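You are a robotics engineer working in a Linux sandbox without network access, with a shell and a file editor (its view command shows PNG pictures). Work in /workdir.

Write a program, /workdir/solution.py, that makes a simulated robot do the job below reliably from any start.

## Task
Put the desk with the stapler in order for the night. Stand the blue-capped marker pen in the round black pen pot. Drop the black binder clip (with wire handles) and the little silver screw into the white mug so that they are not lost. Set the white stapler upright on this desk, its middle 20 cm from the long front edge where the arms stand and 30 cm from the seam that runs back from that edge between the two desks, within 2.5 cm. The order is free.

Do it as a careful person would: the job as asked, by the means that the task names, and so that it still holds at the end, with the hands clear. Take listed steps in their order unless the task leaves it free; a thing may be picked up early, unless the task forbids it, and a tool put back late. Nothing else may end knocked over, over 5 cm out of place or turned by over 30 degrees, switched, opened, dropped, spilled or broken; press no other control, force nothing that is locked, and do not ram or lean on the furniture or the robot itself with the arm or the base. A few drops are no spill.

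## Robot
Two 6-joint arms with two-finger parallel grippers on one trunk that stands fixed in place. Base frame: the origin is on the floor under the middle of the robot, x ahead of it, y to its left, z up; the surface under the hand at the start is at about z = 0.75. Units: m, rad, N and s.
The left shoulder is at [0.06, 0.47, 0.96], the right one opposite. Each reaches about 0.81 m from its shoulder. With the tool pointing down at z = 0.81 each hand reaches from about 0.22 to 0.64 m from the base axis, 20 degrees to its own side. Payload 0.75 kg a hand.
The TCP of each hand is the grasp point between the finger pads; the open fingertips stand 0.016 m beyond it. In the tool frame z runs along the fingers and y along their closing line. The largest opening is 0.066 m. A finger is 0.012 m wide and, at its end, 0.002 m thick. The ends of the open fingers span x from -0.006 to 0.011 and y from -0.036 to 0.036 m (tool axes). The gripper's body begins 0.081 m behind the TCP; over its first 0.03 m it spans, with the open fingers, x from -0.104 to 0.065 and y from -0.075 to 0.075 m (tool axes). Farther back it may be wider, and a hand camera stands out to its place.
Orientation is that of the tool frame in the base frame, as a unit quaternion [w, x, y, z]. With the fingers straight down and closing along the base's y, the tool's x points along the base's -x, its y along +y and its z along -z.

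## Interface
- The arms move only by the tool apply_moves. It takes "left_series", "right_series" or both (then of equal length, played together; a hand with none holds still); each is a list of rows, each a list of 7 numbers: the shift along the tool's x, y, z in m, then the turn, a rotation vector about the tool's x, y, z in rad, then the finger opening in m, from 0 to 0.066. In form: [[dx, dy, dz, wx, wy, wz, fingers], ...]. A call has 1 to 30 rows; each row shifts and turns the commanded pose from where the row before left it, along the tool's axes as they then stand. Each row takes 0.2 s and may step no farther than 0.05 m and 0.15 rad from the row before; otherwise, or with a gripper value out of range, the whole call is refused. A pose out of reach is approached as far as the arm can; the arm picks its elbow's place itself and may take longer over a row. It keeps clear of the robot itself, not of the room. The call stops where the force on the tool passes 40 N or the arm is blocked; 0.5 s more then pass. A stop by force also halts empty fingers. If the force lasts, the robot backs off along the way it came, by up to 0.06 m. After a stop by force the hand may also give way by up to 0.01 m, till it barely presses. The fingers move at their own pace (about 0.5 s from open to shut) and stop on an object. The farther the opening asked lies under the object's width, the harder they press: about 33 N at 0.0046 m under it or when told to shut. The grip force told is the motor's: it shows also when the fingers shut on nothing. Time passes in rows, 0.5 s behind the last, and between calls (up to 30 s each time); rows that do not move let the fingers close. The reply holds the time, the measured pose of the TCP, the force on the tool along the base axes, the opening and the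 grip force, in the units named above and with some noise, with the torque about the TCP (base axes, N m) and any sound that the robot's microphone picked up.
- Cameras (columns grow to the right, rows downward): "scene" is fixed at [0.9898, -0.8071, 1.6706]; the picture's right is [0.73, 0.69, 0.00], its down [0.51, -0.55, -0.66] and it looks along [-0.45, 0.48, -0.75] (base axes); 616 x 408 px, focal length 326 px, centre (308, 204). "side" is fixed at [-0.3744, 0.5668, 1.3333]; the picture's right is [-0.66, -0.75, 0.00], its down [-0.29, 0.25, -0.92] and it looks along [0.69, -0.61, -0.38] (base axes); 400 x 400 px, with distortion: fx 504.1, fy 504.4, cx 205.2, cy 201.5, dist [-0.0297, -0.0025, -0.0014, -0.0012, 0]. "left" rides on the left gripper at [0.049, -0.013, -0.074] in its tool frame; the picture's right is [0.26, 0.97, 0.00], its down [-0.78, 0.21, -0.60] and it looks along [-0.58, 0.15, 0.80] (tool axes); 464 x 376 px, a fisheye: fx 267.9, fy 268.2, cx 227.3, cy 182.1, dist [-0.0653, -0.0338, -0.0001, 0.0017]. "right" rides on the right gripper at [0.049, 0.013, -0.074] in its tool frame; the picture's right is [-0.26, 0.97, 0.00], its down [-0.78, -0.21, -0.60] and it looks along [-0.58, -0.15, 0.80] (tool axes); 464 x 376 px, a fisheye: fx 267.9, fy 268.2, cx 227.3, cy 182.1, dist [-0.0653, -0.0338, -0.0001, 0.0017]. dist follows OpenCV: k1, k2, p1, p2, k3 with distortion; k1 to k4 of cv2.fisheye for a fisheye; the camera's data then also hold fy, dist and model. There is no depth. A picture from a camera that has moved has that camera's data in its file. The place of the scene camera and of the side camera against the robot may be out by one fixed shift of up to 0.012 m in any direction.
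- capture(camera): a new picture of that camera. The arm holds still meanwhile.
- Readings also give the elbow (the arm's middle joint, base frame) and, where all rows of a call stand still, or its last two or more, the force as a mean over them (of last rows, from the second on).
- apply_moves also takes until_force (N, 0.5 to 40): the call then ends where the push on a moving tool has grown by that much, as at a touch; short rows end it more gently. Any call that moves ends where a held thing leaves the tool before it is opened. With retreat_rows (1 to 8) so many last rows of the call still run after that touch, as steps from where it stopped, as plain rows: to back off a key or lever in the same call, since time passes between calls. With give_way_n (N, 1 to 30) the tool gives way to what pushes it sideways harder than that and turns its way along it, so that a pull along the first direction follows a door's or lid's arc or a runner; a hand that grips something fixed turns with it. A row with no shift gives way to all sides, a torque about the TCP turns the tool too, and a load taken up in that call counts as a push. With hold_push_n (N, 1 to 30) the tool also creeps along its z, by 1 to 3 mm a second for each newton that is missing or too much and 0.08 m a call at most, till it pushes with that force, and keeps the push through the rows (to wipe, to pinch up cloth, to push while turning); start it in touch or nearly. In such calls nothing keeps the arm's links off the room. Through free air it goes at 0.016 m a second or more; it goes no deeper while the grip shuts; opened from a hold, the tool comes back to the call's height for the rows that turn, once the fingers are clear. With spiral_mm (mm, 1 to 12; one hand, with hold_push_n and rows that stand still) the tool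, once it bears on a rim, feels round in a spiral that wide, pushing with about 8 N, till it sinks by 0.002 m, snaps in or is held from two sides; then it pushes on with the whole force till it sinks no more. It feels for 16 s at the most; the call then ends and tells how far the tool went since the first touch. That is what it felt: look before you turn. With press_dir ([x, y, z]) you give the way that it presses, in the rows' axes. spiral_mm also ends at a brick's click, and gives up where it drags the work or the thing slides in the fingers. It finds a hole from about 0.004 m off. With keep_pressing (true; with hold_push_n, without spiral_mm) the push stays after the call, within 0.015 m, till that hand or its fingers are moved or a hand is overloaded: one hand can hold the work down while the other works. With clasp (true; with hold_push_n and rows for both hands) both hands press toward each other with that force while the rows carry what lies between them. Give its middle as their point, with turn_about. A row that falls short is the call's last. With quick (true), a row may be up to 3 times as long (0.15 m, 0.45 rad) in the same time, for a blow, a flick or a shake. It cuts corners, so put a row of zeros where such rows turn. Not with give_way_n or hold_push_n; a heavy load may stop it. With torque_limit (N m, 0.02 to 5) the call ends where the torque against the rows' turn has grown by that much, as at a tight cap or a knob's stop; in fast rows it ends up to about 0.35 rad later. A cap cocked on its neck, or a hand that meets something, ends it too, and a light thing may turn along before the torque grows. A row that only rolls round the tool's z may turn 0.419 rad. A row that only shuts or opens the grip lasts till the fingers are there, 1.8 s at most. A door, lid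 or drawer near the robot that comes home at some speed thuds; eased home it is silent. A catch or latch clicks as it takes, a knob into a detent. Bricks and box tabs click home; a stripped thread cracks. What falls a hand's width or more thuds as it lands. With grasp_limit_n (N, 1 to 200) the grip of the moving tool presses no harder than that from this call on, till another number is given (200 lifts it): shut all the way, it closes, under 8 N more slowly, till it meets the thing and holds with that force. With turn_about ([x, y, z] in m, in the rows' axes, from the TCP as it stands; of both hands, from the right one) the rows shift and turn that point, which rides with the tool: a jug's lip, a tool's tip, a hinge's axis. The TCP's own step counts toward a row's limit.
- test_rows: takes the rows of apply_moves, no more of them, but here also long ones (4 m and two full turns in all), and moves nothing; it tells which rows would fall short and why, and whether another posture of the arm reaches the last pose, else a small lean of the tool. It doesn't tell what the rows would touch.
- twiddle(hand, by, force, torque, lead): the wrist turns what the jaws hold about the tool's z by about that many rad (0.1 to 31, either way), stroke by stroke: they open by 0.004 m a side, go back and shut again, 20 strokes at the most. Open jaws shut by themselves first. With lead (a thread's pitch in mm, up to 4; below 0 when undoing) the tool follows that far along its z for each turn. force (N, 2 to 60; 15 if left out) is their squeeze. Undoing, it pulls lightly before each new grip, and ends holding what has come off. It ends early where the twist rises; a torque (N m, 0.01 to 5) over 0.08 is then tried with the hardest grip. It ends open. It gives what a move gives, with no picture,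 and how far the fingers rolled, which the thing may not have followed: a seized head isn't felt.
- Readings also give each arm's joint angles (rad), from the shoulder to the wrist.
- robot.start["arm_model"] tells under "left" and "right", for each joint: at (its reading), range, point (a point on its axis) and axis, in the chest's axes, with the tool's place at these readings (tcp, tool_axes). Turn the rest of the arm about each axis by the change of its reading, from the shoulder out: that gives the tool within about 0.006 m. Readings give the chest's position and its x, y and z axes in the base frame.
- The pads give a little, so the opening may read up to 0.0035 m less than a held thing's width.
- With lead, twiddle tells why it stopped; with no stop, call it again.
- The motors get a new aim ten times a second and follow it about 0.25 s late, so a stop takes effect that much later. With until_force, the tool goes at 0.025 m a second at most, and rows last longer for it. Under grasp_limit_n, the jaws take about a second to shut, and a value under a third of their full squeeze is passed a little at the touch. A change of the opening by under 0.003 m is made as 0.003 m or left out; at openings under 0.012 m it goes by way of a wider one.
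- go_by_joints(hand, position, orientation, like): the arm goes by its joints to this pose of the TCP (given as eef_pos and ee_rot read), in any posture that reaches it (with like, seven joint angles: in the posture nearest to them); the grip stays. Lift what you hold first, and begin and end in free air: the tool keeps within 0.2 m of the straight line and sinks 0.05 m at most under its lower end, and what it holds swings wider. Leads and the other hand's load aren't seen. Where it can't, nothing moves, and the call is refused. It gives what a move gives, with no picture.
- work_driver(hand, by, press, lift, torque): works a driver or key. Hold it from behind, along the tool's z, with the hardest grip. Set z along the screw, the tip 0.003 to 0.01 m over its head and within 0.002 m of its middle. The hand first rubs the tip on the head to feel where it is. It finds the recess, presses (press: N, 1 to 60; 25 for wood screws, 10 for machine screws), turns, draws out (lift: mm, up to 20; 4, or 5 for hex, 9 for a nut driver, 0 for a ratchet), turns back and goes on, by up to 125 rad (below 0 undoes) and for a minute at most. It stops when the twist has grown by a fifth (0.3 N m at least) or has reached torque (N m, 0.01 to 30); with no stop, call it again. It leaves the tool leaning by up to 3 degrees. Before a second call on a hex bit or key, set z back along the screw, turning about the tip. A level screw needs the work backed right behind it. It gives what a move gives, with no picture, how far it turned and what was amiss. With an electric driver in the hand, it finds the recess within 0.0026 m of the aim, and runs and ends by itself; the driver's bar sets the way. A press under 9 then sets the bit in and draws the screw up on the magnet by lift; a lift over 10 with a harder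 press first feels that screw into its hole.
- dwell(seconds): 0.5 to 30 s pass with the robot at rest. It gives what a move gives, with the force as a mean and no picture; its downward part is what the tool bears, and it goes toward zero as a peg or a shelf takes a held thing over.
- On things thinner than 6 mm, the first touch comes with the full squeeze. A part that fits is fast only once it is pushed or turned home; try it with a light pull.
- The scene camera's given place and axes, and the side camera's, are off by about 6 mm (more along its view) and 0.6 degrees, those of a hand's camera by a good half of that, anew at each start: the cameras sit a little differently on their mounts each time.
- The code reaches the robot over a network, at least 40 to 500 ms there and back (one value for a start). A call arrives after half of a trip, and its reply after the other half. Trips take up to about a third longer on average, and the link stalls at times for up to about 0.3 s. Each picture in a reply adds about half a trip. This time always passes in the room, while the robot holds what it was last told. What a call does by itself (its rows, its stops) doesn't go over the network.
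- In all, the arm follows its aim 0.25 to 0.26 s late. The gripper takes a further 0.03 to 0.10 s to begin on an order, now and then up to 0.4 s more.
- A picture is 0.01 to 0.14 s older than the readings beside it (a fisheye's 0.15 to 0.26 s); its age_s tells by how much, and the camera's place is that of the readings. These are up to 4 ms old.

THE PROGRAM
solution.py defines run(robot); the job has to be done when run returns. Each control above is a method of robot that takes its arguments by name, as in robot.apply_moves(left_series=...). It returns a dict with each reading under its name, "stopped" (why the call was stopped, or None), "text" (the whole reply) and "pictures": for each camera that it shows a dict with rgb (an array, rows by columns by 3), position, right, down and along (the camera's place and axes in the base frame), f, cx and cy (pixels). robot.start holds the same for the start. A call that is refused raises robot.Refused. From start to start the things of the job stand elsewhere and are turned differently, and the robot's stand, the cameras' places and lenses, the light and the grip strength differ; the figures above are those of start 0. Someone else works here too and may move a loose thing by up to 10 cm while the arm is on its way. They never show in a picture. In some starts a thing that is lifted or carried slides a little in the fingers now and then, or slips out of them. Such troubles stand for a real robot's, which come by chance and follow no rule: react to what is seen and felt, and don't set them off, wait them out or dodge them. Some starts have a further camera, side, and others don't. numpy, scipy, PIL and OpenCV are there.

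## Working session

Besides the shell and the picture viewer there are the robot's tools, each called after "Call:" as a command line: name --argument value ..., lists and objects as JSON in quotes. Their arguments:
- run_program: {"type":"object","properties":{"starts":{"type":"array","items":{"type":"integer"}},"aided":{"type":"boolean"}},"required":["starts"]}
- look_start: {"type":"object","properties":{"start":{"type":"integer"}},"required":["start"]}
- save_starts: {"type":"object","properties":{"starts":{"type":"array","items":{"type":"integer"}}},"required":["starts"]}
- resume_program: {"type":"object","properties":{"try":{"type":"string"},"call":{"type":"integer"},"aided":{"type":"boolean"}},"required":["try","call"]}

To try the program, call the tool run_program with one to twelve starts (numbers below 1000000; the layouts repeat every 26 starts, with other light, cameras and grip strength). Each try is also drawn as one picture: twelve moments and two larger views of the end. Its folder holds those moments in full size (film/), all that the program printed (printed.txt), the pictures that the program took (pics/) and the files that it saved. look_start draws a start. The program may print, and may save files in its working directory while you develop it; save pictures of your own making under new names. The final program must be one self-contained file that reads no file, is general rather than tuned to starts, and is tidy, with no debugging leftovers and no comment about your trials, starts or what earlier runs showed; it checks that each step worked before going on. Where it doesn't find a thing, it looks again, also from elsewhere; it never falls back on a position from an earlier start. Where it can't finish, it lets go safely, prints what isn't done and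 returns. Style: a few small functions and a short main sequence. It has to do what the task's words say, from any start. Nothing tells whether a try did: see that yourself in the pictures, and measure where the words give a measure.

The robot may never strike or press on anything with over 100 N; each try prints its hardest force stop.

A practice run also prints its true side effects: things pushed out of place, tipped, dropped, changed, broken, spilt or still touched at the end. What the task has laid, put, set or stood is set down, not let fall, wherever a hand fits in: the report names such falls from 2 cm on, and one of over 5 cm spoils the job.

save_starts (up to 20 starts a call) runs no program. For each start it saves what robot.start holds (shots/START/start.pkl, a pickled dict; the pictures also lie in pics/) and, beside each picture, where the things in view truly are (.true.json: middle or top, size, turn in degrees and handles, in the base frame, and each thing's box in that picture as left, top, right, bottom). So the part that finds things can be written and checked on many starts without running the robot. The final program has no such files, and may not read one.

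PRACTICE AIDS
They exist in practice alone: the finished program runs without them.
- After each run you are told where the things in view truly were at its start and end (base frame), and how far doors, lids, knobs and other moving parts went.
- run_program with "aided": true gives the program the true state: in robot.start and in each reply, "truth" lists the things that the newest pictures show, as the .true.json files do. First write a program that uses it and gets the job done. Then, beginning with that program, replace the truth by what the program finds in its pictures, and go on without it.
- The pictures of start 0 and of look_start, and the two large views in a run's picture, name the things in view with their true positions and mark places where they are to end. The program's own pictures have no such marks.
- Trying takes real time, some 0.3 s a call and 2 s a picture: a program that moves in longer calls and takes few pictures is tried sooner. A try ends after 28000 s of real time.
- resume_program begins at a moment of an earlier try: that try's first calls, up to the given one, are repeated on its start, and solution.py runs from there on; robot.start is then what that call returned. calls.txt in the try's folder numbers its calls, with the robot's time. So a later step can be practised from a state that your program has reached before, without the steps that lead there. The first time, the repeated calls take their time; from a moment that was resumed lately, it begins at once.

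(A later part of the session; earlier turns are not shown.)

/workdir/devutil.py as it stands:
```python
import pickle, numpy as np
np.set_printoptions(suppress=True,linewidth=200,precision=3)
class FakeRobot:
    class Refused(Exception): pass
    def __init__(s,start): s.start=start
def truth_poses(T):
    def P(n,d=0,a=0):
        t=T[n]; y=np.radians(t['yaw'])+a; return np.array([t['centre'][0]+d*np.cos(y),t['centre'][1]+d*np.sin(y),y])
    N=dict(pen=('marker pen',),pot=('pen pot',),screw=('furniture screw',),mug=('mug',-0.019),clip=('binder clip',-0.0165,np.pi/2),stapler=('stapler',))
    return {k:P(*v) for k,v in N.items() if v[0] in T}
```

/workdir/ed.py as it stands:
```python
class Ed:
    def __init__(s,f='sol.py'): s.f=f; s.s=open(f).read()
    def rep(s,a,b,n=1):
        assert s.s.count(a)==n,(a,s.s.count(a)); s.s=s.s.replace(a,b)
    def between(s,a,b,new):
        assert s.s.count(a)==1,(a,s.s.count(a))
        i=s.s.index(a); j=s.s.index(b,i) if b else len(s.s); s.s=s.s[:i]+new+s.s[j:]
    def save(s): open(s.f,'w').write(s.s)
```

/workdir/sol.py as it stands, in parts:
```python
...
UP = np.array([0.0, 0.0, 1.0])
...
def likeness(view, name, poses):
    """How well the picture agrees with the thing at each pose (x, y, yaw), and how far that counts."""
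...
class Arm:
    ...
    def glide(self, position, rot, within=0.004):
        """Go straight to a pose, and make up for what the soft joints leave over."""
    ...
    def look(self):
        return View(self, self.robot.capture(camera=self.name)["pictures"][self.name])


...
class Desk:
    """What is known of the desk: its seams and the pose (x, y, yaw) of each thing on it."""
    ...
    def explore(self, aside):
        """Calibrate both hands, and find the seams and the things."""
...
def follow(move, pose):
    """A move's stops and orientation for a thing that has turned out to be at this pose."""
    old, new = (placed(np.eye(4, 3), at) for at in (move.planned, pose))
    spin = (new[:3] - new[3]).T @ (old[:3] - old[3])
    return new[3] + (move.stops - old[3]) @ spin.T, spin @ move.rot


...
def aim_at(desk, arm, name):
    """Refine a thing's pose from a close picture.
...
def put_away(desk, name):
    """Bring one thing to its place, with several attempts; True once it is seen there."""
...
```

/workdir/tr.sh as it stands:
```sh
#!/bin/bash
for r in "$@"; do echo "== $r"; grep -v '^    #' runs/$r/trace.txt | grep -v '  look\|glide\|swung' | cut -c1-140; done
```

Call:
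run_program --starts '[322,326]'

```text
start 322: the program ran to its end; ended at 381 s after 321 calls; force stops 0; side effects: none; picture: runs/044_start322/film.png
truly, at the start (base frame, m): marker pen middle [0.244, 0.085, 0.759], turned 109.0 degrees; pen pot middle [0.355, -0.097, 0.799], turned -71.0 degrees; furniture screw middle [0.355, 0.335, 0.756], turned -66.0 degrees; mug middle [0.451, 0.238, 0.797], turned 171.0 degrees; binder clip middle [0.554, 0.082, 0.758], turned 103.0 degrees; stapler middle [0.57, 0.238, 0.763], turned -81.0 degrees; front right desk top [0.39, -0.15, 0.75], turned -90.0 degrees; stapler arm middle [0.57, 0.237, 0.792], turned to 0.0 degrees (shut 0.0, open 7.0); phone stand cradle middle [0.658, 0.062, 0.787], turned to 0.0 degrees (shut 0.0, open 50.0)
truly, at the end (base frame, m): marker pen middle [0.355, -0.095, 0.822], turned -42.0 degrees; pen pot middle [0.355, -0.097, 0.799], turned -71.0 degrees; furniture screw middle [0.468, 0.222, 0.761], turned 102.0 degrees; mug middle [0.451, 0.238, 0.797], turned 171.0 degrees; binder clip middle [0.465, 0.23, 0.773], turned 147.0 degrees; stapler middle [0.284, 0.151, 0.763], turned 179.0 degrees; front right desk top [0.39, -0.15, 0.75], turned -90.0 degrees
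truly, parts that move: stapler arm turns from 0 (shut) to 7 (open) degrees: 0 at the start, 0 to 0 on the way, 0 at the end; phone stand cradle turns from 0 (shut) to 50 (open) degrees: 0 at the start, 0 to 0 on the way, 0 at the end; ball head thumb screw turns from 0 (shut) to 180 (open) degrees: 0 at the start, 0 to 0 on the way, 0 at the end; ball head camera plate turns from 0 (shut) to 120 (open) degrees: -0 at the start, -0 to -0 on the way, -0 at the end; clamp jaw slides from 0 (shut) to 32 (open) mm: -0 at the start, -0 to -0 on the way, -0 at the end; staple magazine turns from 0 (shut) to 6 (open) degrees: -0 at the start, -0 to -0 on the way, -0 at the end

start 326: the program ran to its end; ended at 670 s after 453 calls; force stops 17, the hardest at 40 N; side effects: none; picture: runs/044_start326/film.png
truly, at the start (base frame, m): marker pen middle [0.288, -0.04, 0.759], turned 149.0 degrees; pen pot middle [0.637, -0.041, 0.799], turned 166.0 degrees; furniture screw middle [0.337, 0.093, 0.756], turned -28.0 degrees; mug middle [0.547, 0.254, 0.797], turned -7.0 degrees; binder clip middle [0.59, 0.154, 0.758], turned -125.0 degrees; stapler middle [0.666, 0.103, 0.763], turned -81.0 degrees; front right desk top [0.49, -0.2, 0.75], turned -90.0 degrees
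truly, at the end (base frame, m): marker pen middle [0.635, -0.042, 0.822], turned 34.0 degrees; pen pot middle [0.637, -0.041, 0.799], turned 166.0 degrees; mug middle [0.547, 0.254, 0.797], turned -7.0 degrees; binder clip middle [0.523, 0.259, 0.765], turned 0.0 degrees; stapler middle [0.411, 0.103, 0.763], turned -134.0 degrees; front right desk top [0.49, -0.2, 0.75], turned -90.0 degrees
truly, parts that move: stapler arm turns from 0 (shut) to 7 (open) degrees: 0 at the start, 0 to 0 on the way, 0 at the end; staple magazine turns from 0 (shut) to 6 (open) degrees: -0 at the start, -0 to -0 on the way, -0 at the end; ball head thumb screw turns from 0 (shut) to 180 (open) degrees: 0 at the start, 0 to 0 on the way, 0 at the end; ball head camera plate turns from 0 (shut) to 120 (open) degrees: -0 at the start, -0 to -0 on the way, -0 at the end; clamp jaw slides from 0 (shut) to 32 (open) mm: -0 at the start, -0 to -0 on the way, -0 at the end; phone stand cradle turns from 0 (shut) to 50 (open) degrees: 0 at the start, 0 to 0 on the way, 0 at the end
the left arm was stopped: stopped (left hand): the force on the tool passed its limit at 40 N (the readings are from after the stop); the commanded pose is now the measured one
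```

```bash
cd /workdir && cp sol_v13.py solution.py; ./tr.sh 044_start322 | grep -i "seam\|stapler\|slack"; ./tr.sh 044_start326 | grep -i "seam\|stapler\|slack\|retry"
```

```text
slack (-77,5,-31) mount (522,-119,-754)
slack (5,-20,36) mount (477,102,-696)
seam (458)
seam (700)
  find stapler 0 12 -> (563,243) (280) score 0.91 next 0.24 
seam (449)
seam (704)
  find stapler 33 3 -> (567,247) (280) score 0.83 next 0.29 
PLAN stapler left cost 1.18 point (-10,0,13) tilt 32 roll -0 (564,265,767) None
PICKED stapler w 31.0
SET_DOWN stapler None
  find stapler 37 3 -> (287,150) (179) score 0.78 next 0.26 
PUT_AWAY stapler True
slack (55,4,39) mount (488,-120,-756)
slack (39,24,8) mount (517,137,-727)
seam (398)
seam (815)
  find stapler 0 12 -> (666,101) (280) score 0.82 next 0.41 
seam (400)
seam (817)
  find stapler 33 3 -> (662,92) (279) score 0.89 next 0.38 
PLAN stapler left cost 7.16 point (-10,0,13) tilt -40 roll 22 (656,102,778) None
PICKED stapler w 32.3
RETRY in swing the left arm was stopped: stopped (left hand): the force on the tool passed its limit at 40 N (the readings are from after th
RETRY in set_down the left arm was stopped: stopped (left hand): the force on the tool passed its limit at 40 N (the readings are from after
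RETRY in set_down no room to set the stapler down
  find stapler 37 12 -> (663,103) (282) score 0.88 next 0.45 
  find stapler 49 3 -> (658,98) (283) score 0.91 next 0.43 
PLAN stapler left cost 5.15 point (-10,0,13) tilt -32 roll 22 (652,106,778) None
PICKED stapler w 31.7
SET_DOWN stapler None
  find stapler 53 3 -> (402,102) (224) score 0.66 next 0.19 
PUT_AWAY stapler True
```

```bash
cd /workdir && awk '/PLAN stapler/{p=1} p' runs/044_start326/trace.txt | grep -v "# miss" | cut -c1-125 | awk '/PICKED/{q=1} q{print} /BACKED|SET_DOWN/{q=0}' | head -90
```

```text
PICKED stapler w 32.3
    #312 t449 go_by l n1 d(0,0,0) p (643,104,820) F (0,0,-1) w 32.3 stopped (left hand): the force on the tool passed its lim
    #313 t450 go_by l n1 d(0,0,0) p (638,108,822) F (-9,5,-1) w 32.3 stopped (left hand): the force on the tool passed its li
    #314 t452 go_by l n1 d(0,0,0) p (638,110,826) F (6,-4,-1) w 32.3 stopped (left hand): the force on the tool passed its li
    #315 t453 go_by l n1 d(0,0,0) p (638,110,831) F (4,-3,-1) w 32.3 stopped (left hand): the force on the tool passed its li
    #316 t455 go_by l n1 d(0,0,0) p (638,110,837) F (3,-2,0) w 32.1 stopped (left hand): the force on the tool passed its lim
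    #317 t456 go_by l n1 d(0,0,0) p (639,110,842) F (5,-3,-2) w 32.1 stopped (left hand): the force on the tool passed its li
    #318 t458 go_by l n1 d(0,0,0) p (640,109,850) F (17,-10,0) w 32.1 stopped (left hand): the force on the tool passed its l
    #319 t459 go_by l n1 d(0,0,0) p (641,109,859) F (16,-9,-0) w 32.1 stopped (left hand): the force on the tool passed its l
    #320 t461 go_by l n1 d(0,0,0) p (641,108,867) F (-24,13,-3) w 32.1 stopped (left hand): the force on the tool passed its 
    #321 t462 go_by l n1 d(0,0,0) p (644,107,878) F (15,-9,1) w 32.1 stopped (left hand): the force on the tool passed its li
    #322 t464 go_by l n1 d(0,0,0) p (646,105,896) F (15,-9,2) w 32.1 stopped (left hand): the force on the tool passed its li
RETRY in swing the left arm was stopped: stopped (left hand): the force on the tool passed its limit at 40 N (the readings ar
RETRY in set_down the left arm was stopped: stopped (left hand): the force on the tool passed its limit at 40 N (the readings
RETRY in set_down no room to set the stapler down
    #323 t465 apply l n2 d(1,-1,2) p (646,105,896) F (12,-7,2) w 32.1  left joints allow a turn about the tool's z of: [1.92,
    #324 t466 apply l n2 d(4,-1,4) p (646,105,892) F (14,-7,3) w 32.1  left joints allow a turn about the tool's z of: [1.745
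    #325 t468 apply l n2 d(3,-2,5) p (646,105,892) F (-5,4,3) w 32.1  left joints allow a turn about the tool's z of: [1.745,
    #326 t469 apply l n2 d(-1,-6,5) p (647,104,888) F (7,-3,4) w 32.1  left joints allow a turn about the tool's z of: [1.745
    #327 t470 apply l n2 d(4,-2,4) p (646,104,882) F (8,-3,4) w 32.1  left joints allow a turn about the tool's z of: [1.745,
    #328 t472 apply l n4 d(6,-1,4) p (646,105,872) F (-21,10,0) w 32.1  left joints allow a turn about the tool's z of: [1.74
    #329 t473 apply l n2 d(-1,-5,5) p (645,103,867) F (-11,7,2) w 32.1  left joints allow a turn about the tool's z of: [1.74
    #330 t474 apply l n2 d(7,0,4) p (647,104,865) F (2,-2,4) w 32.1  left joints allow a turn about the tool's z of: [1.745, 
    #331 t476 apply l n2 d(-1,-6,5) p (645,103,859) F (8,-4,4) w 32.1  left joints allow a turn about the tool's z of: [1.745
    #332 t477 apply l n2 d(6,-0,4) p (646,104,853) F (5,-4,6) w 32.1  left joints allow a turn about the tool's z of: [1.745,
    #333 t478 apply l n2 d(3,-3,4) p (645,104,848) F (7,-4,4) w 32.1  left joints allow a turn about the tool's z of: [1.745,
    #334 t479 apply l n2 d(2,-3,5) p (645,105,841) F (3,-1,5) w 32.1  left joints allow a turn about the tool's z of: [1.745,
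    #335 t480 apply l n2 d(2,-3,5) p (645,104,836) F (4,-2,5) w 32.1  left joints allow a turn about the tool's z of: [1.745,
    #336 t482 apply l n4 d(2,-3,4) p (646,104,830) F (2,0,4) w 32.1  left joints allow a turn about the tool's z of: [1.745, 
    #337 t484 apply l n4 d(3,-3,4) p (644,103,825) F (6,-4,4) w 32.1  left joints allow a turn about the tool's z of: [1.745,
    #338 t486 apply l n4 d(0,-5,5) p (642,103,816) F (-18,11,2) w 32.1  left joints allow a turn about the tool's z of: [1.74
    #339 t487 apply l n2 d(0,7,1) p (644,102,814) F (-26,13,4) w 32.1  left joints allow a turn about the tool's z of: [1.745
    #340 t488 apply l n4 d(8,-9,7) p (644,103,805) F (-7,4,2) w 32.1  left joints allow a turn about the tool's z of: [1.745,
    #341 t490 apply l n2 d(2,-3,5) p (644,104,800) F (-3,0,4) w 32.1  left joints allow a turn about the tool's z of: [1.745,
    #342 t491 apply l n2 d(-3,4,2) p (645,102,797) F (-27,14,5) w 32.1  left joints allow a turn about the tool's z of: [1.74
    #343 t493 apply l n4 d(8,-10,7) p (645,102,790) F (7,-3,3) w 32.1  left joints allow a turn about the tool's z of: [1.745
    #344 t494 apply l n4 d(3,-3,4) p (644,102,785) F (7,-4,4) w 32.1  left joints allow a turn about the tool's z of: [1.745,
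    #345 t496 apply l n4 d(3,-3,4) p (643,102,779) F (5,-4,4) w 32.1  left joints allow a turn about the tool's z of: [1.745,
    #346 t498 apply l n4 d(-1,4,2) p (647,102,777) F (-27,14,6) w 31.9  left joints allow a turn about the tool's z of: [1.74
    #347 t499 apply l n2 d(-7,7,-6) p (647,101,778) F (-25,12,3) w 31.9  left joints allow a turn about the tool's z of: [1.7
  feel True off (4,-2,31) herr (-0)
    #348 t500 apply l n3 d(0,0,0) p (648,101,778) F (-10,6,2) w 44.1  left joints allow a turn about the tool's z of: [1.745,
    #349 t503 apply l n8 d(-64,61,-82) p (651,96,872) F (-3,1,-9) w 44.1  left joints allow a turn about the tool's z of: [1.
    #350 t505 apply l n3 d(0,0,0) p (651,96,874) F (6,-2,-7) w 65.9  left joints allow a turn about the tool's z of: [1.745, 
    #351 t506 apply r n3 d(0,0,0) p (284,-484,1134) F (2,0,3) w 65.5  right joints allow a turn about the tool's z of: [2.967
BACKED OFF
PICKED stapler w 31.7
    #424 t628 go_by l n1 d(0,0,0) p (648,106,824) F (-12,7,3) w 31.7 stopped (left hand): the force on the tool passed its li
    #425 t630 go_by l n1 d(0,0,0) p (637,114,817) F (-16,10,-0) w 31.7 stopped (left hand): the force on the tool passed its 
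    #426 t631 go_by l n1 d(0,0,0) p (632,118,820) F (2,-0,-1) w 31.7 stopped (left hand): the force on the tool passed its li
    #427 t632 go_by l n1 d(0,0,0) p (629,120,826) F (-25,13,-1) w 31.7 stopped (left hand): the force on the tool passed its 
    #428 t634 go_by l n1 d(0,0,0) p (630,120,839) F (13,-7,2) w 31.7 stopped (left hand): the force on the tool passed its li
    #429 t635 go_by l n1 d(0,0,0) p (631,119,850) F (16,-10,0) w 31.7 stopped (left hand): the force on the tool passed its l
    #430 t637 go_by l n1 d(0,0,0) p (637,115,916) F (10,-7,-6) w 31.7  
    #431 t638 go_by l n1 d(0,0,0) p (411,107,913) F (21,-16,-3) w 31.7  
    #432 t640 go_by l n1 d(0,0,0) p (409,109,788) F (5,-2,2) w 31.7  
  swung to (411,108,796)
    #433 t641 apply l n2 d(-7,4,-15) p (408,110,788) F (9,-8,-5) w 31.7  left joints allow a turn about the tool's z of: [0.8
  glide off (0,3,-2)
    #434 t642 apply l n2 d(11,-6,20) p (410,111,779) F (4,-4,4) w 31.7  left joints allow a turn about the tool's z of: [0.87
    #435 t644 apply l n2 d(-6,2,-3) p (407,111,779) F (1,-0,-0) w 31.7  left joints allow a turn about the tool's z of: [0.87
    #436 t645 apply l n2 d(5,5,8) p (409,110,774) F (-17,12,4) w 31.7  left joints allow a turn about the tool's z of: [0.873
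    #437 t646 apply l n2 d(2,-6,8) p (409,110,771) F (6,-4,4) w 31.7  left joints allow a turn about the tool's z of: [0.873,
    #438 t648 apply l n2 d(1,-0,4) p (409,109,770) F (2,-1,7) w 31.5  left joints allow a turn about the tool's z of: [0.873,
    #439 t649 apply l n2 d(2,-0,4) p (408,108,769) F (-1,2,10) w 31.3  left joints allow a turn about the tool's z of: [0.873
    #440 t650 apply l n2 d(3,-1,3) p (408,107,768) F (-0,3,14) w 31.1  left joints allow a turn about the tool's z of: [0.873
    #441 t651 apply l n2 d(-3,3,-7) p (408,107,768) F (-4,3,9) w 31.1  left joints allow a turn about the tool's z of: [0.873
  feel True off (1,-0,23) herr (-0)
    #442 t653 apply l n3 d(0,0,0) p (408,109,765) F (-2,3,5) w 51.0  left joints allow a turn about the tool's z of: [0.873, 
    #443 t656 apply l n10 d(-47,15,-102) p (410,108,852) F (-2,2,-9) w 51.0  left joints allow a turn about the tool's z of: 
  glide off (0,1,-2)
    #444 t658 apply l n3 d(0,0,0) p (409,108,852) F (0,0,-8) w 65.9  left joints allow a turn about the tool's z of: [1.047, 
SET_DOWN stapler None
```

```bash
cd /workdir && cat dev.py && python - <<'E'
from ed import Ed
e=Ed()
e.rep('''    stops = np.stack([positions, positions + 0.025 * UP, positions - 0.09 * rots[..., 2]], 1)
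''','''    above = 0.05 if name == "stapler" else 0.025
    stops = np.stack([positions, positions + above * UP, positions - 0.09 * rots[..., 2]], 1)
''')
e.rep('''    if name != "stapler":
        aim_at(desk, arm, name)
        stops, rot = follow(grasp, desk.at[name])
        arm.glide(stops[1], rot)
''','''    aim_at(desk, arm, name)
    stops, rot = follow(grasp, desk.at[name])
    arm.glide(stops[1], rot)
''')
e.rep('''    del desk.at[name]
    arm.glide(stops[1], rot)
''','''    del desk.at[name]
    arm.glide(stops[0] + 0.025 * UP, rot)
''')
e.rep('''< 0.005 else 0.4''','''< 0.005 else 0.2''')
e.save()
E
cat > only_stapler.py <<'E'
"""Practice experiment: the stapler alone, with the close-up scores logged."""
import sol, dev, numpy as np
from sol import *
old=sol.aim_at
def aim(desk,arm,name):
    known=desk.at[name]; look=arm.look; got=[]
    arm.look=lambda: got.append(look()) or got[-1]
    try: return old(desk,arm,name)
    finally:
        del arm.look
        poses = known + np.outer(np.arange(-0.015, 0.015, 0.001), [-np.sin(known[2]), np.cos(known[2]), 0])
        s=gaussian_filter1d(likeness(got[0], name, poses)[0], 1)
        print('aim',len(dev.VIEWS)-1 if hasattr(dev,'VIEWS') else '',known.round(4).tolist(),round(float(s.max()),2),int(s.argmax())-15,file=open('aims.txt','a'))
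sol.aim_at=aim
def job(robot):
    desk=Desk(robot); desk.explore(0); print(sol.put_away(desk,'stapler'))
def run(robot):
    sol.run=job; dev.run(robot)
E
printf "import sys\nsys.path.insert(0, '/workdir')\nfrom only_stapler import run\n" > solution.py
```

```text
"""Development wrapper: logs what sol.py does (never feeds the truth back)."""
import pickle, time, traceback, copy, numpy as np, sol
from devutil import truth_poses
CALLS=[]; LOG=[]; VIEWS=[]; TRUTH={}; F=None; STATE={}; BUDGET=800
def out(*a): print(*a,file=F,flush=True)
def r3(v,k=1e3): return '('+','.join('%.0f'%(x*k) for x in np.ravel(v))+')'
class Spy:
    def __init__(s,robot): s.r=robot; s.start=robot.start; s.Refused=robot.Refused; s.n=0; s.clock=0
    def __getattr__(s,name):
        f=getattr(s.r,name)
        def call(**k):
            if s.n>=BUDGET: raise RuntimeError('call budget')
            r=f(**k); s.n+=1
            for t in r.get('truth',[]) or []: TRUTH[t['name']]=t
            STATE['truth']=r.get('truth')
            if name!='capture':
                CALLS.append((s.n,name,k,{a:b for a,b in r.items() if a not in ('pictures','truth')}))
                h=k.get('hand') or ('left' if 'left_series' in k else 'right'); s.clock=r['clock']
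                extra=[l for l in r['text'].split('\n') if not l.startswith(('left_','right_','clock','chest'))]
                rows=np.array(k.get(h+'_series',[[0]*7]))
                out('    #%d t%.0f %s %s n%d d%s'%(s.n,r['clock'],name[:5],h[0],len(rows),r3(rows[:,:3].sum(0))),'p',r3(r[h+'_eef_pos']),'F',r3(r[h+'_force'],1),'w %.1f'%(r[h+'_grip_width']*1e3),r['stopped'] or '',' '.join(extra)[:200] if extra and (name=='apply_moves' and len(' '.join(extra))>90 or 'sound' in r['text'].lower()) else '')
            return r
        return call
def wrap(cls,name,show):
    f=getattr(cls,name)
    def g(*a,**k):
        try: r=f(*a,**k)
        except sol.Retry as e: out('RETRY in',name,e); raise
        show(r,*a,**k); return r
    setattr(cls,name,g)
def on_look(v,arm):
    v.id=len(VIEWS); v.truth=STATE['truth']; v.shift=arm.shift.copy(); VIEWS.append(v); out('  look',v.id,arm.name)
def on_find(r,views,name,low,high,yaws):
    name=name.split()[-1]; T=truth_poses(TRUTH).get(name); r=sorted(r,key=lambda a:-a[1]); p,s=r[0]
    LOG.append(dict(name=name,views=[v.id for v in views],spots=(low,high),yaws=np.array(yaws),pose=p.copy(),score=s,truth=T))
    other=max([b for a,b in r if np.linalg.norm((a-p)[:2])>0.03],default=0)
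    out('  find',name,views[0].id,len(views),'->',r3(p[:2]),r3(p[2:],57.3),'score %.2f'%s,'next %.2f'%other if len(views)>1 else '','' if T is None else 'err %s %.0f'%(r3(p[:2]-T[:2]),0 if name in sol.ROUND else np.degrees(sol.wrap(p[2]-T[2]))))
def on_plan(r,desk,name,*a,**k):
    _,h,g,spot=r; out('PLAN',name,h.arm.name,'cost %.2f'%g.cost,'point',r3(h.point),'tilt %.0f'%np.degrees(np.arcsin(h.rot[2,0])),'roll %.0f'%np.degrees(np.arcsin(g.rot[2,1])),r3(g.stops[0]),spot)
def on_reach(r,a,p,rot): out('    # miss',r3(r,1e4))
def run(robot):
    global F
    F=open('trace.txt','w'); LOG.clear(); CALLS.clear(); VIEWS.clear(); TRUTH.clear(); t0=time.time()
    for t in robot.start.get('truth',[]) or []: TRUTH[t['name']]=t
    if not STATE.get('wrapped'):
        STATE['wrapped']=True
        wrap(sol.Arm,'look',on_look); wrap(sol,'find',on_find); wrap(sol,'plan_route',on_plan); wrap(sol.Arm,'reach',on_reach)
        wrap(sol,'find_seam',lambda r,*a:out('seam',r3(r)))
        wrap(sol,'find_handle',lambda r,*a:out('handle %.0f'%np.degrees(r),TRUTH.get('mug',{}).get('yaw')))
        wrap(sol,'fit_slack',lambda r,v:out('slack',r3(r,573),'mount',r3(v[0].arm.mount,1e4)))
        wrap(sol.Arm,'feel',lambda r,a,p,*k,**kk:out('  feel',r,'off',r3(a.pose()[0]-p),'herr',r3(a.shift[2])))
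        wrap(sol.Arm,'glide',lambda r,a,p,*k,**kk:out('  glide off',r3(a.pose()[0]-p)))
        wrap(sol.Arm,'swing',lambda r,a,*k,**kk:out('  swung to',r3(a.pose()[0])))
        wrap(sol,'floor_shows',lambda r,*k:out('  floor',r)); wrap(sol,'something_new',lambda r,*k:out('  new',r))
        wrap(sol,'gauge_pen',lambda r,v,h:out('  gauge',r3(r.point-h.point),'tip %.0f'%np.degrees(np.arcsin(abs(h.rot[0,0]))-np.arcsin(abs(r.rot[0,0])))))
        wrap(sol,'back_off',lambda r,*k:out('BACKED OFF'))
        wrap(sol,'pick',lambda r,d,n,*k:out('PICKED',n,'w %.1f'%(r[0].arm.width()*1e3)))
        for f in ('put_in','set_down','put_away'): wrap(sol,f,lambda r,d,n,*k,f=f:out(f.upper(),n,r))
    spy=Spy(robot)
    try: sol.run(spy)
    except Exception: out(traceback.format_exc()); print(traceback.format_exc()[-300:])
    out('end calls',spy.n,'clock',spy.clock,'real %.0f'%(time.time()-t0))
    V=[dict(picture=v.picture,hand=v.arm.name,joints=v.joints,opening=v.opening,load=v.load,truth=v.truth,shift=v.shift,slack=v.arm.slack,mount=v.arm.mount) for v in VIEWS]
    pickle.dump(CALLS,open('calls.pkl','wb'))
    pickle.dump((robot.start,V,LOG),open('views.pkl','wb'))
```

Call:
run_program --starts '[319,326,322,312,313,325,20,24]'

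```text
start 319: the program ran to its end; ended at 144 s after 104 calls; force stops 0; side effects: none; picture: runs/045_start319/film.png
truly, at the start (base frame, m): marker pen middle [0.34, -0.039, 0.759], turned -101.0 degrees; pen pot middle [0.607, -0.022, 0.799], turned 107.0 degrees; furniture screw middle [0.237, 0.395, 0.756], turned 32.0 degrees; mug middle [0.378, 0.379, 0.797], turned 11.0 degrees; binder clip middle [0.463, 0.176, 0.758], turned -157.0 degrees; stapler middle [0.617, 0.193, 0.763], turned -81.0 degrees; front right desk top [0.44, -0.1, 0.75], turned -90.0 degrees; stapler arm middle [0.617, 0.192, 0.792], turned to 0.0 degrees (shut 0.0, open 7.0); staple magazine middle [0.616, 0.195, 0.771], turned to -0.0 degrees (shut 0.0, open 6.0)
truly, at the end (base frame, m): marker pen middle [0.34, -0.039, 0.759], turned -101.0 degrees; pen pot middle [0.607, -0.022, 0.799], turned 107.0 degrees; furniture screw middle [0.237, 0.395, 0.756], turned 32.0 degrees; mug middle [0.378, 0.379, 0.797], turned 11.0 degrees; binder clip middle [0.463, 0.176, 0.758], turned -157.0 degrees; stapler middle [0.356, 0.201, 0.763], turned -152.0 degrees; front right desk top [0.44, -0.1, 0.75], turned -90.0 degrees; stapler arm middle [0.354, 0.2, 0.792], turned to 0.0 degrees (shut 0.0, open 7.0); staple magazine middle [0.357, 0.202, 0.771], turned to -0.0 degrees (shut 0.0, open 6.0); phone stand cradle middle [0.708, 0.112, 0.787], turned to 0.0 degrees (shut 0.0, open 50.0); camera ball head middle [0.693, 0.211, 0.767], turned -90.0 degrees
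truly, parts that move: stapler arm turns from 0 (shut) to 7 (open) degrees: 0 at the start, 0 to 0 on the way, 0 at the end; staple magazine turns from 0 (shut) to 6 (open) degrees: -0 at the start, -0 to -0 on the way, -0 at the end; ball head thumb screw turns from 0 (shut) to 180 (open) degrees: 0 at the start, 0 to 0 on the way, 0 at the end; phone stand cradle turns from 0 (shut) to 50 (open) degrees: 0 at the start, 0 to 0 on the way, 0 at the end; ball head camera plate turns from 0 (shut) to 120 (open) degrees: -0 at the start, -0 to -0 on the way, -0 at the end; clamp jaw slides from 0 (shut) to 32 (open) mm: -0 at the start, -0 to -0 on the way, -0 at the end
True

start 326: the program ran to its end; ended at 201 s after 126 calls; force stops 10, the hardest at 40 N; side effects: none; picture: runs/045_start326/film.png
truly, at the start (base frame, m): marker pen middle [0.288, -0.04, 0.759], turned 149.0 degrees; pen pot middle [0.637, -0.041, 0.799], turned 166.0 degrees; furniture screw middle [0.337, 0.093, 0.756], turned -28.0 degrees; mug middle [0.547, 0.254, 0.797], turned -7.0 degrees; binder clip middle [0.59, 0.154, 0.758], turned -125.0 degrees; stapler middle [0.666, 0.103, 0.763], turned -81.0 degrees; front right desk top [0.49, -0.2, 0.75], turned -90.0 degrees
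truly, at the end (base frame, m): marker pen middle [0.288, -0.04, 0.759], turned 149.0 degrees; pen pot middle [0.637, -0.041, 0.799], turned 166.0 degrees; furniture screw middle [0.337, 0.093, 0.756], turned -28.0 degrees; mug middle [0.547, 0.254, 0.797], turned -7.0 degrees; binder clip middle [0.59, 0.154, 0.758], turned -125.0 degrees; stapler middle [0.41, 0.101, 0.763], turned -121.0 degrees; front right desk top [0.49, -0.2, 0.75], turned -90.0 degrees; stapler arm middle [0.409, 0.1, 0.792], turned to 0.0 degrees (shut 0.0, open 7.0); staple magazine middle [0.411, 0.103, 0.771], turned to -0.0 degrees (shut 0.0, open 6.0)
truly, parts that move: stapler arm turns from 0 (shut) to 7 (open) degrees: 0 at the start, 0 to 0 on the way, 0 at the end; staple magazine turns from 0 (shut) to 6 (open) degrees: -0 at the start, -0 to -0 on the way, -0 at the end; ball head thumb screw turns from 0 (shut) to 180 (open) degrees: 0 at the start, 0 to 0 on the way, 0 at the end; ball head camera plate turns from 0 (shut) to 120 (open) degrees: -0 at the start, -0 to -0 on the way, -0 at the end; clamp jaw slides from 0 (shut) to 32 (open) mm: -0 at the start, -0 to -0 on the way, -0 at the end; phone stand cradle turns from 0 (shut) to 50 (open) degrees: 0 at the start, 0 to 0 on the way, 0 at the end
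True

start 322: the program ran to its end; ended at 504 s after 314 calls; force stops 0; side effects: none; picture: runs/045_start322/film.png
truly, at the start (base frame, m): marker pen middle [0.244, 0.085, 0.759], turned 109.0 degrees; pen pot middle [0.355, -0.097, 0.799], turned -71.0 degrees; furniture screw middle [0.355, 0.335, 0.756], turned -66.0 degrees; mug middle [0.451, 0.238, 0.797], turned 171.0 degrees; binder clip middle [0.554, 0.082, 0.758], turned 103.0 degrees; stapler middle [0.57, 0.238, 0.763], turned -81.0 degrees; front right desk top [0.39, -0.15, 0.75], turned -90.0 degrees; stapler arm middle [0.57, 0.237, 0.792], turned to 0.0 degrees (shut 0.0, open 7.0); phone stand cradle middle [0.658, 0.062, 0.787], turned to 0.0 degrees (shut 0.0, open 50.0)
truly, at the end (base frame, m): marker pen middle [0.244, 0.085, 0.759], turned 109.0 degrees; pen pot middle [0.355, -0.097, 0.799], turned -71.0 degrees; furniture screw middle [0.355, 0.335, 0.756], turned -66.0 degrees; mug middle [0.451, 0.238, 0.797], turned 171.0 degrees; binder clip middle [0.554, 0.082, 0.758], turned 103.0 degrees; stapler middle [0.284, 0.158, 0.763], turned 119.0 degrees; front right desk top [0.39, -0.15, 0.75], turned -90.0 degrees; stapler arm middle [0.283, 0.159, 0.792], turned to 0.0 degrees (shut 0.0, open 7.0); camera ball head middle [0.643, 0.161, 0.767], turned -90.0 degrees; ball head thumb screw middle [0.646, 0.19, 0.768], turned to 0.0 degrees (shut 0.0, open 180.0); phone stand cradle middle [0.658, 0.062, 0.787], turned to 0.0 degrees (shut 0.0, open 50.0); phone stand middle [0.654, 0.059, 0.76], turned -81.0 degrees; ball head camera plate middle [0.667, 0.142, 0.767], turned to -0.0 degrees (shut 0.0, open 120.0)
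truly, parts that move: stapler arm turns from 0 (shut) to 7 (open) degrees: 0 at the start, 0 to 0 on the way, 0 at the end; phone stand cradle turns from 0 (shut) to 50 (open) degrees: 0 at the start, 0 to 0 on the way, 0 at the end; ball head thumb screw turns from 0 (shut) to 180 (open) degrees: 0 at the start, 0 to 0 on the way, 0 at the end; ball head camera plate turns from 0 (shut) to 120 (open) degrees: -0 at the start, -0 to -0 on the way, -0 at the end; clamp jaw slides from 0 (shut) to 32 (open) mm: -0 at the start, -0 to -0 on the way, -0 at the end; staple magazine turns from 0 (shut) to 6 (open) degrees: -0 at the start, -0 to -0 on the way, -0 at the end
the stapler is not where it was
the stapler is not where it was
the stapler is not where it was
the stapler is not where it was
the stapler is not where it was
False

start 312: the program ran to its end; ended at 367 s after 199 calls; force stops 0; side effects: none; picture: runs/045_start312/film.png
truly, at the start (base frame, m): marker pen middle [0.349, -0.049, 0.759], turned -33.0 degrees; pen pot middle [0.38, -0.264, 0.799], turned -50.0 degrees; furniture screw middle [0.312, 0.106, 0.756], turned -69.0 degrees; mug middle [0.344, 0.243, 0.797], turned 99.0 degrees; binder clip middle [0.451, -0.094, 0.758], turned 171.0 degrees; stapler middle [0.586, 0.076, 0.763], turned -80.0 degrees; front right desk top [0.39, -0.2, 0.75], turned -90.0 degrees; stapler arm middle [0.586, 0.074, 0.792], turned to 0.0 degrees (shut 0.0, open 7.0); staple magazine middle [0.586, 0.077, 0.771], turned to -0.0 degrees (shut 0.0, open 6.0); ball head thumb screw middle [0.646, 0.14, 0.768], turned to 0.0 degrees (shut 0.0, open 180.0); camera ball head middle [0.643, 0.111, 0.767], turned -90.0 degrees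; ball head camera plate middle [0.667, 0.092, 0.767], turned to -0.0 degrees (shut 0.0, open 120.0); phone stand cradle middle [0.658, 0.012, 0.787], turned to 0.0 degrees (shut 0.0, open 50.0)
truly, at the end (base frame, m): marker pen middle [0.349, -0.049, 0.759], turned -33.0 degrees; pen pot middle [0.38, -0.264, 0.799], turned -50.0 degrees; furniture screw middle [0.317, 0.105, 0.756], turned -67.0 degrees; mug middle [0.344, 0.243, 0.797], turned 99.0 degrees; binder clip middle [0.451, -0.094, 0.758], turned 171.0 degrees; stapler middle [0.292, 0.105, 0.763], turned 90.0 degrees; front right desk top [0.39, -0.2, 0.75], turned -90.0 degrees; stapler arm middle [0.292, 0.107, 0.792], turned to 0.0 degrees (shut 0.0, open 7.0); staple magazine middle [0.292, 0.104, 0.771], turned to -0.0 degrees (shut 0.0, open 6.0); camera ball head middle [0.653, 0.106, 0.768], turned -79.0 degrees; ball head thumb screw middle [0.65, 0.134, 0.768], turned to 0.0 degrees (shut 0.0, open 180.0); phone stand cradle middle [0.658, 0.012, 0.787], turned to 0.0 degrees (shut 0.0, open 50.0); phone stand middle [0.654, 0.009, 0.76], turned -81.0 degrees; ball head camera plate middle [0.68, 0.091, 0.767], turned to 0.0 degrees (shut 0.0, open 120.0)
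truly, parts that move: stapler arm turns from 0 (shut) to 7 (open) degrees: 0 at the start, 0 to 0 on the way, 0 at the end; staple magazine turns from 0 (shut) to 6 (open) degrees: -0 at the start, -0 to -0 on the way, -0 at the end; ball head thumb screw turns from 0 (shut) to 180 (open) degrees: 0 at the start, 0 to 0 on the way, 0 at the end; ball head camera plate turns from 0 (shut) to 120 (open) degrees: -0 at the start, -0 to -0 on the way, 0 at the end; phone stand cradle turns from 0 (shut) to 50 (open) degrees: 0 at the start, 0 to 0 on the way, 0 at the end; clamp jaw slides from 0 (shut) to 32 (open) mm: -0 at the start, -0 to -0 on the way, -0 at the end
the left arm was stopped: stopped (left hand): the held thing left the tool; the commanded pose is now the measured one
True

start 313: the program ran to its end; ended at 425 s after 286 calls; force stops 0; side effects: none; picture: runs/045_start313/film.png
truly, at the start (base frame, m): marker pen middle [0.261, -0.16, 0.759], turned -126.0 degrees; pen pot middle [0.479, -0.148, 0.799], turned 90.0 degrees; furniture screw middle [0.404, 0.201, 0.756], turned -28.0 degrees; mug middle [0.576, 0.278, 0.797], turned -12.0 degrees; binder clip middle [0.462, 0.131, 0.758], turned -125.0 degrees; stapler middle [0.617, 0.092, 0.763], turned -81.0 degrees; front right desk top [0.44, -0.15, 0.75], turned -90.0 degrees; stapler arm middle [0.617, 0.091, 0.792], turned to 0.0 degrees (shut 0.0, open 7.0); staple magazine middle [0.616, 0.094, 0.771], turned to -0.0 degrees (shut 0.0, open 6.0); phone stand cradle middle [0.708, 0.062, 0.787], turned to 0.0 degrees (shut 0.0, open 50.0)
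truly, at the end (base frame, m): marker pen middle [0.261, -0.16, 0.759], turned -126.0 degrees; pen pot middle [0.479, -0.148, 0.799], turned 90.0 degrees; furniture screw middle [0.404, 0.201, 0.756], turned -28.0 degrees; mug middle [0.576, 0.278, 0.797], turned -12.0 degrees; binder clip middle [0.462, 0.131, 0.758], turned -125.0 degrees; stapler middle [0.348, 0.149, 0.763], turned -75.0 degrees; front right desk top [0.44, -0.15, 0.75], turned -90.0 degrees; stapler arm middle [0.348, 0.147, 0.792], turned to 0.0 degrees (shut 0.0, open 7.0); staple magazine middle [0.347, 0.15, 0.771], turned to -0.0 degrees (shut 0.0, open 6.0); camera ball head middle [0.694, 0.161, 0.767], turned -90.0 degrees; ball head thumb screw middle [0.696, 0.189, 0.768], turned to 0.0 degrees (shut 0.0, open 180.0); phone stand cradle middle [0.708, 0.062, 0.787], turned to 0.0 degrees (shut 0.0, open 50.0); ball head camera plate middle [0.717, 0.142, 0.767], turned to -0.0 degrees (shut 0.0, open 120.0); phone stand middle [0.704, 0.059, 0.76], turned -81.0 degrees
truly, parts that move: stapler arm turns from 0 (shut) to 7 (open) degrees: 0 at the start, 0 to 0 on the way, 0 at the end; staple magazine turns from 0 (shut) to 6 (open) degrees: -0 at the start, -0 to -0 on the way, -0 at the end; phone stand cradle turns from 0 (shut) to 50 (open) degrees: 0 at the start, 0 to 0 on the way, 0 at the end; ball head thumb screw turns from 0 (shut) to 180 (open) degrees: 0 at the start, 0 to 0 on the way, 0 at the end; ball head camera plate turns from 0 (shut) to 120 (open) degrees: -0 at the start, -0 to -0 on the way, -0 at the end; clamp jaw slides from 0 (shut) to 32 (open) mm: -0 at the start, -0 to -0 on the way, -0 at the end
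the stapler is not where it was
the stapler is not where it was
the stapler is not where it was
True

start 325: the program ran to its end; ended at 579 s after 381 calls; force stops 0; side effects: none; picture: runs/045_start325/film.png
truly, at the start (base frame, m): marker pen middle [0.274, -0.118, 0.759], turned -137.0 degrees; pen pot middle [0.443, -0.15, 0.799], turned 102.0 degrees; furniture screw middle [0.386, 0.254, 0.756], turned 153.0 degrees; mug middle [0.638, 0.274, 0.797], turned -33.0 degrees; binder clip middle [0.487, -0.058, 0.758], turned 92.0 degrees; stapler middle [0.675, 0.124, 0.763], turned -81.0 degrees; front right desk top [0.49, -0.2, 0.75], turned -90.0 degrees
truly, at the end (base frame, m): marker pen middle [0.274, -0.118, 0.759], turned -137.0 degrees; pen pot middle [0.443, -0.15, 0.799], turned 102.0 degrees; mug middle [0.638, 0.274, 0.797], turned -33.0 degrees; binder clip middle [0.487, -0.058, 0.758], turned 92.0 degrees; stapler middle [0.675, 0.124, 0.763], turned -81.0 degrees; front right desk top [0.49, -0.2, 0.75], turned -90.0 degrees; stapler arm middle [0.675, 0.123, 0.792], turned to 0.0 degrees (shut 0.0, open 7.0); staple magazine middle [0.674, 0.126, 0.771], turned to -0.0 degrees (shut 0.0, open 6.0); camera ball head middle [0.743, 0.111, 0.767], turned -90.0 degrees; ball head thumb screw middle [0.746, 0.14, 0.768], turned to 0.0 degrees (shut 0.0, open 180.0); ball head camera plate middle [0.767, 0.092, 0.767], turned to -0.0 degrees (shut 0.0, open 120.0); phone stand cradle middle [0.758, 0.012, 0.787], turned to 0.0 degrees (shut 0.0, open 50.0); phone stand middle [0.754, 0.009, 0.76], turned -81.0 degrees
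truly, parts that move: stapler arm turns from 0 (shut) to 7 (open) degrees: 0 at the start, 0 to 0 on the way, 0 at the end; staple magazine turns from 0 (shut) to 6 (open) degrees: -0 at the start, -0 to -0 on the way, -0 at the end; ball head thumb screw turns from 0 (shut) to 180 (open) degrees: 0 at the start, 0 to 0 on the way, 0 at the end; ball head camera plate turns from 0 (shut) to 120 (open) degrees: -0 at the start, -0 to -0 on the way, -0 at the end; clamp jaw slides from 0 (shut) to 32 (open) mm: -0 at the start, -0 to -0 on the way, -0 at the end; phone stand cradle turns from 0 (shut) to 50 (open) degrees: 0 at the start, 0 to 0 on the way, 0 at the end
the stapler is not where it was
the stapler is not where it was
the stapler is not where it was
the stapler is not where it was
the stapler is not where it was
the stapler is not where it was
False

start 20: the program ran to its end; ended at 483 s after 317 calls; force stops 0; side effects: none; picture: runs/045_start20/film.png
truly, at the start (base frame, m): marker pen middle [0.276, -0.123, 0.759], turned 143.0 degrees; pen pot middle [0.411, -0.238, 0.799], turned 29.0 degrees; furniture screw middle [0.283, 0.378, 0.756], turned 116.0 degrees; mug middle [0.433, 0.333, 0.797], turned 50.0 degrees; binder clip middle [0.428, 0.016, 0.758], turned -78.0 degrees; stapler middle [0.568, 0.093, 0.763], turned -81.0 degrees; front right desk top [0.39, -0.2, 0.75], turned -90.0 degrees; stapler arm middle [0.568, 0.092, 0.792], turned to 0.0 degrees (shut 0.0, open 7.0); staple magazine middle [0.567, 0.095, 0.771], turned to -0.0 degrees (shut 0.0, open 6.0); phone stand cradle middle [0.658, 0.012, 0.787], turned to 0.0 degrees (shut 0.0, open 50.0); phone stand middle [0.654, 0.009, 0.76],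 turned -81.0 degrees; ball head thumb screw middle [0.646, 0.139, 0.768], turned to 0.0 degrees (shut 0.0, open 180.0); camera ball head middle [0.644, 0.111, 0.767], turned -90.0 degrees; ball head camera plate middle [0.667, 0.092, 0.767], turned to -0.0 degrees (shut 0.0, open 120.0)
truly, at the end (base frame, m): marker pen middle [0.276, -0.123, 0.759], turned 143.0 degrees; pen pot middle [0.411, -0.238, 0.799], turned 29.0 degrees; furniture screw middle [0.283, 0.378, 0.756], turned 116.0 degrees; mug middle [0.526, 0.359, 0.797], turned 48.0 degrees; binder clip middle [0.428, 0.016, 0.758], turned -78.0 degrees; stapler middle [0.282, 0.104, 0.763], turned -179.0 degrees; front right desk top [0.39, -0.2, 0.75], turned -90.0 degrees; stapler arm middle [0.28, 0.104, 0.792], turned to 0.0 degrees (shut 0.0, open 7.0); staple magazine middle [0.283, 0.104, 0.771], turned to -0.0 degrees (shut 0.0, open 6.0)
truly, parts that move: stapler arm turns from 0 (shut) to 7 (open) degrees: 0 at the start, 0 to 0 on the way, 0 at the end; staple magazine turns from 0 (shut) to 6 (open) degrees: -0 at the start, -0 to -0 on the way, -0 at the end; phone stand cradle turns from 0 (shut) to 50 (open) degrees: 0 at the start, 0 to 0 on the way, 0 at the end; ball head thumb screw turns from 0 (shut) to 180 (open) degrees: 0 at the start, 0 to 0 on the way, 0 at the end; ball head camera plate turns from 0 (shut) to 120 (open) degrees: -0 at the start, -0 to -0 on the way, -0 at the end; clamp jaw slides from 0 (shut) to 32 (open) mm: -0 at the start, -0 to -0 on the way, -0 at the end
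the stapler is not where it was
the stapler is not where it was
the stapler is not where it was
the stapler is not where it was
True

start 24: the program ran to its end; ended at 164 s after 115 calls; force stops 0; side effects: none; picture: runs/045_start24/film.png
truly, at the start (base frame, m): marker pen middle [0.325, -0.079, 0.759], turned -125.0 degrees; pen pot middle [0.448, -0.148, 0.799], turned -59.0 degrees; furniture screw middle [0.369, 0.374, 0.756], turned 87.0 degrees; mug middle [0.491, 0.208, 0.797], turned -169.0 degrees; binder clip middle [0.365, 0.093, 0.758], turned 15.0 degrees; stapler middle [0.619, 0.13, 0.763], turned -81.0 degrees; front right desk top [0.44, -0.15, 0.75], turned -90.0 degrees; stapler arm middle [0.619, 0.129, 0.792], turned to 0.0 degrees (shut 0.0, open 7.0); phone stand cradle middle [0.708, 0.062, 0.787], turned to 0.0 degrees (shut 0.0, open 50.0)
truly, at the end (base frame, m): marker pen middle [0.325, -0.079, 0.759], turned -125.0 degrees; pen pot middle [0.448, -0.148, 0.799], turned -59.0 degrees; furniture screw middle [0.369, 0.374, 0.756], turned 87.0 degrees; mug middle [0.488, 0.211, 0.797], turned -170.0 degrees; binder clip middle [0.365, 0.093, 0.758], turned 15.0 degrees; stapler middle [0.35, 0.148, 0.763], turned -119.0 degrees; front right desk top [0.44, -0.15, 0.75], turned -90.0 degrees; stapler arm middle [0.349, 0.147, 0.792], turned to 0.0 degrees (shut 0.0, open 7.0); staple magazine middle [0.35, 0.15, 0.771], turned to -0.0 degrees (shut 0.0, open 6.0)
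truly, parts that move: stapler arm turns from 0 (shut) to 7 (open) degrees: 0 at the start, 0 to 0 on the way, 0 at the end; phone stand cradle turns from 0 (shut) to 50 (open) degrees: 0 at the start, 0 to 0 on the way, 0 at the end; ball head thumb screw turns from 0 (shut) to 180 (open) degrees: 0 at the start, 0 to 0 on the way, 0 at the end; ball head camera plate turns from 0 (shut) to 120 (open) degrees: -0 at the start, -0 to -0 on the way, -0 at the end; staple magazine turns from 0 (shut) to 6 (open) degrees: -0 at the start, -0 to -0 on the way, -0 at the end; clamp jaw slides from 0 (shut) to 32 (open) mm: -0 at the start, -0 to -0 on the way, -0 at the end
True
```

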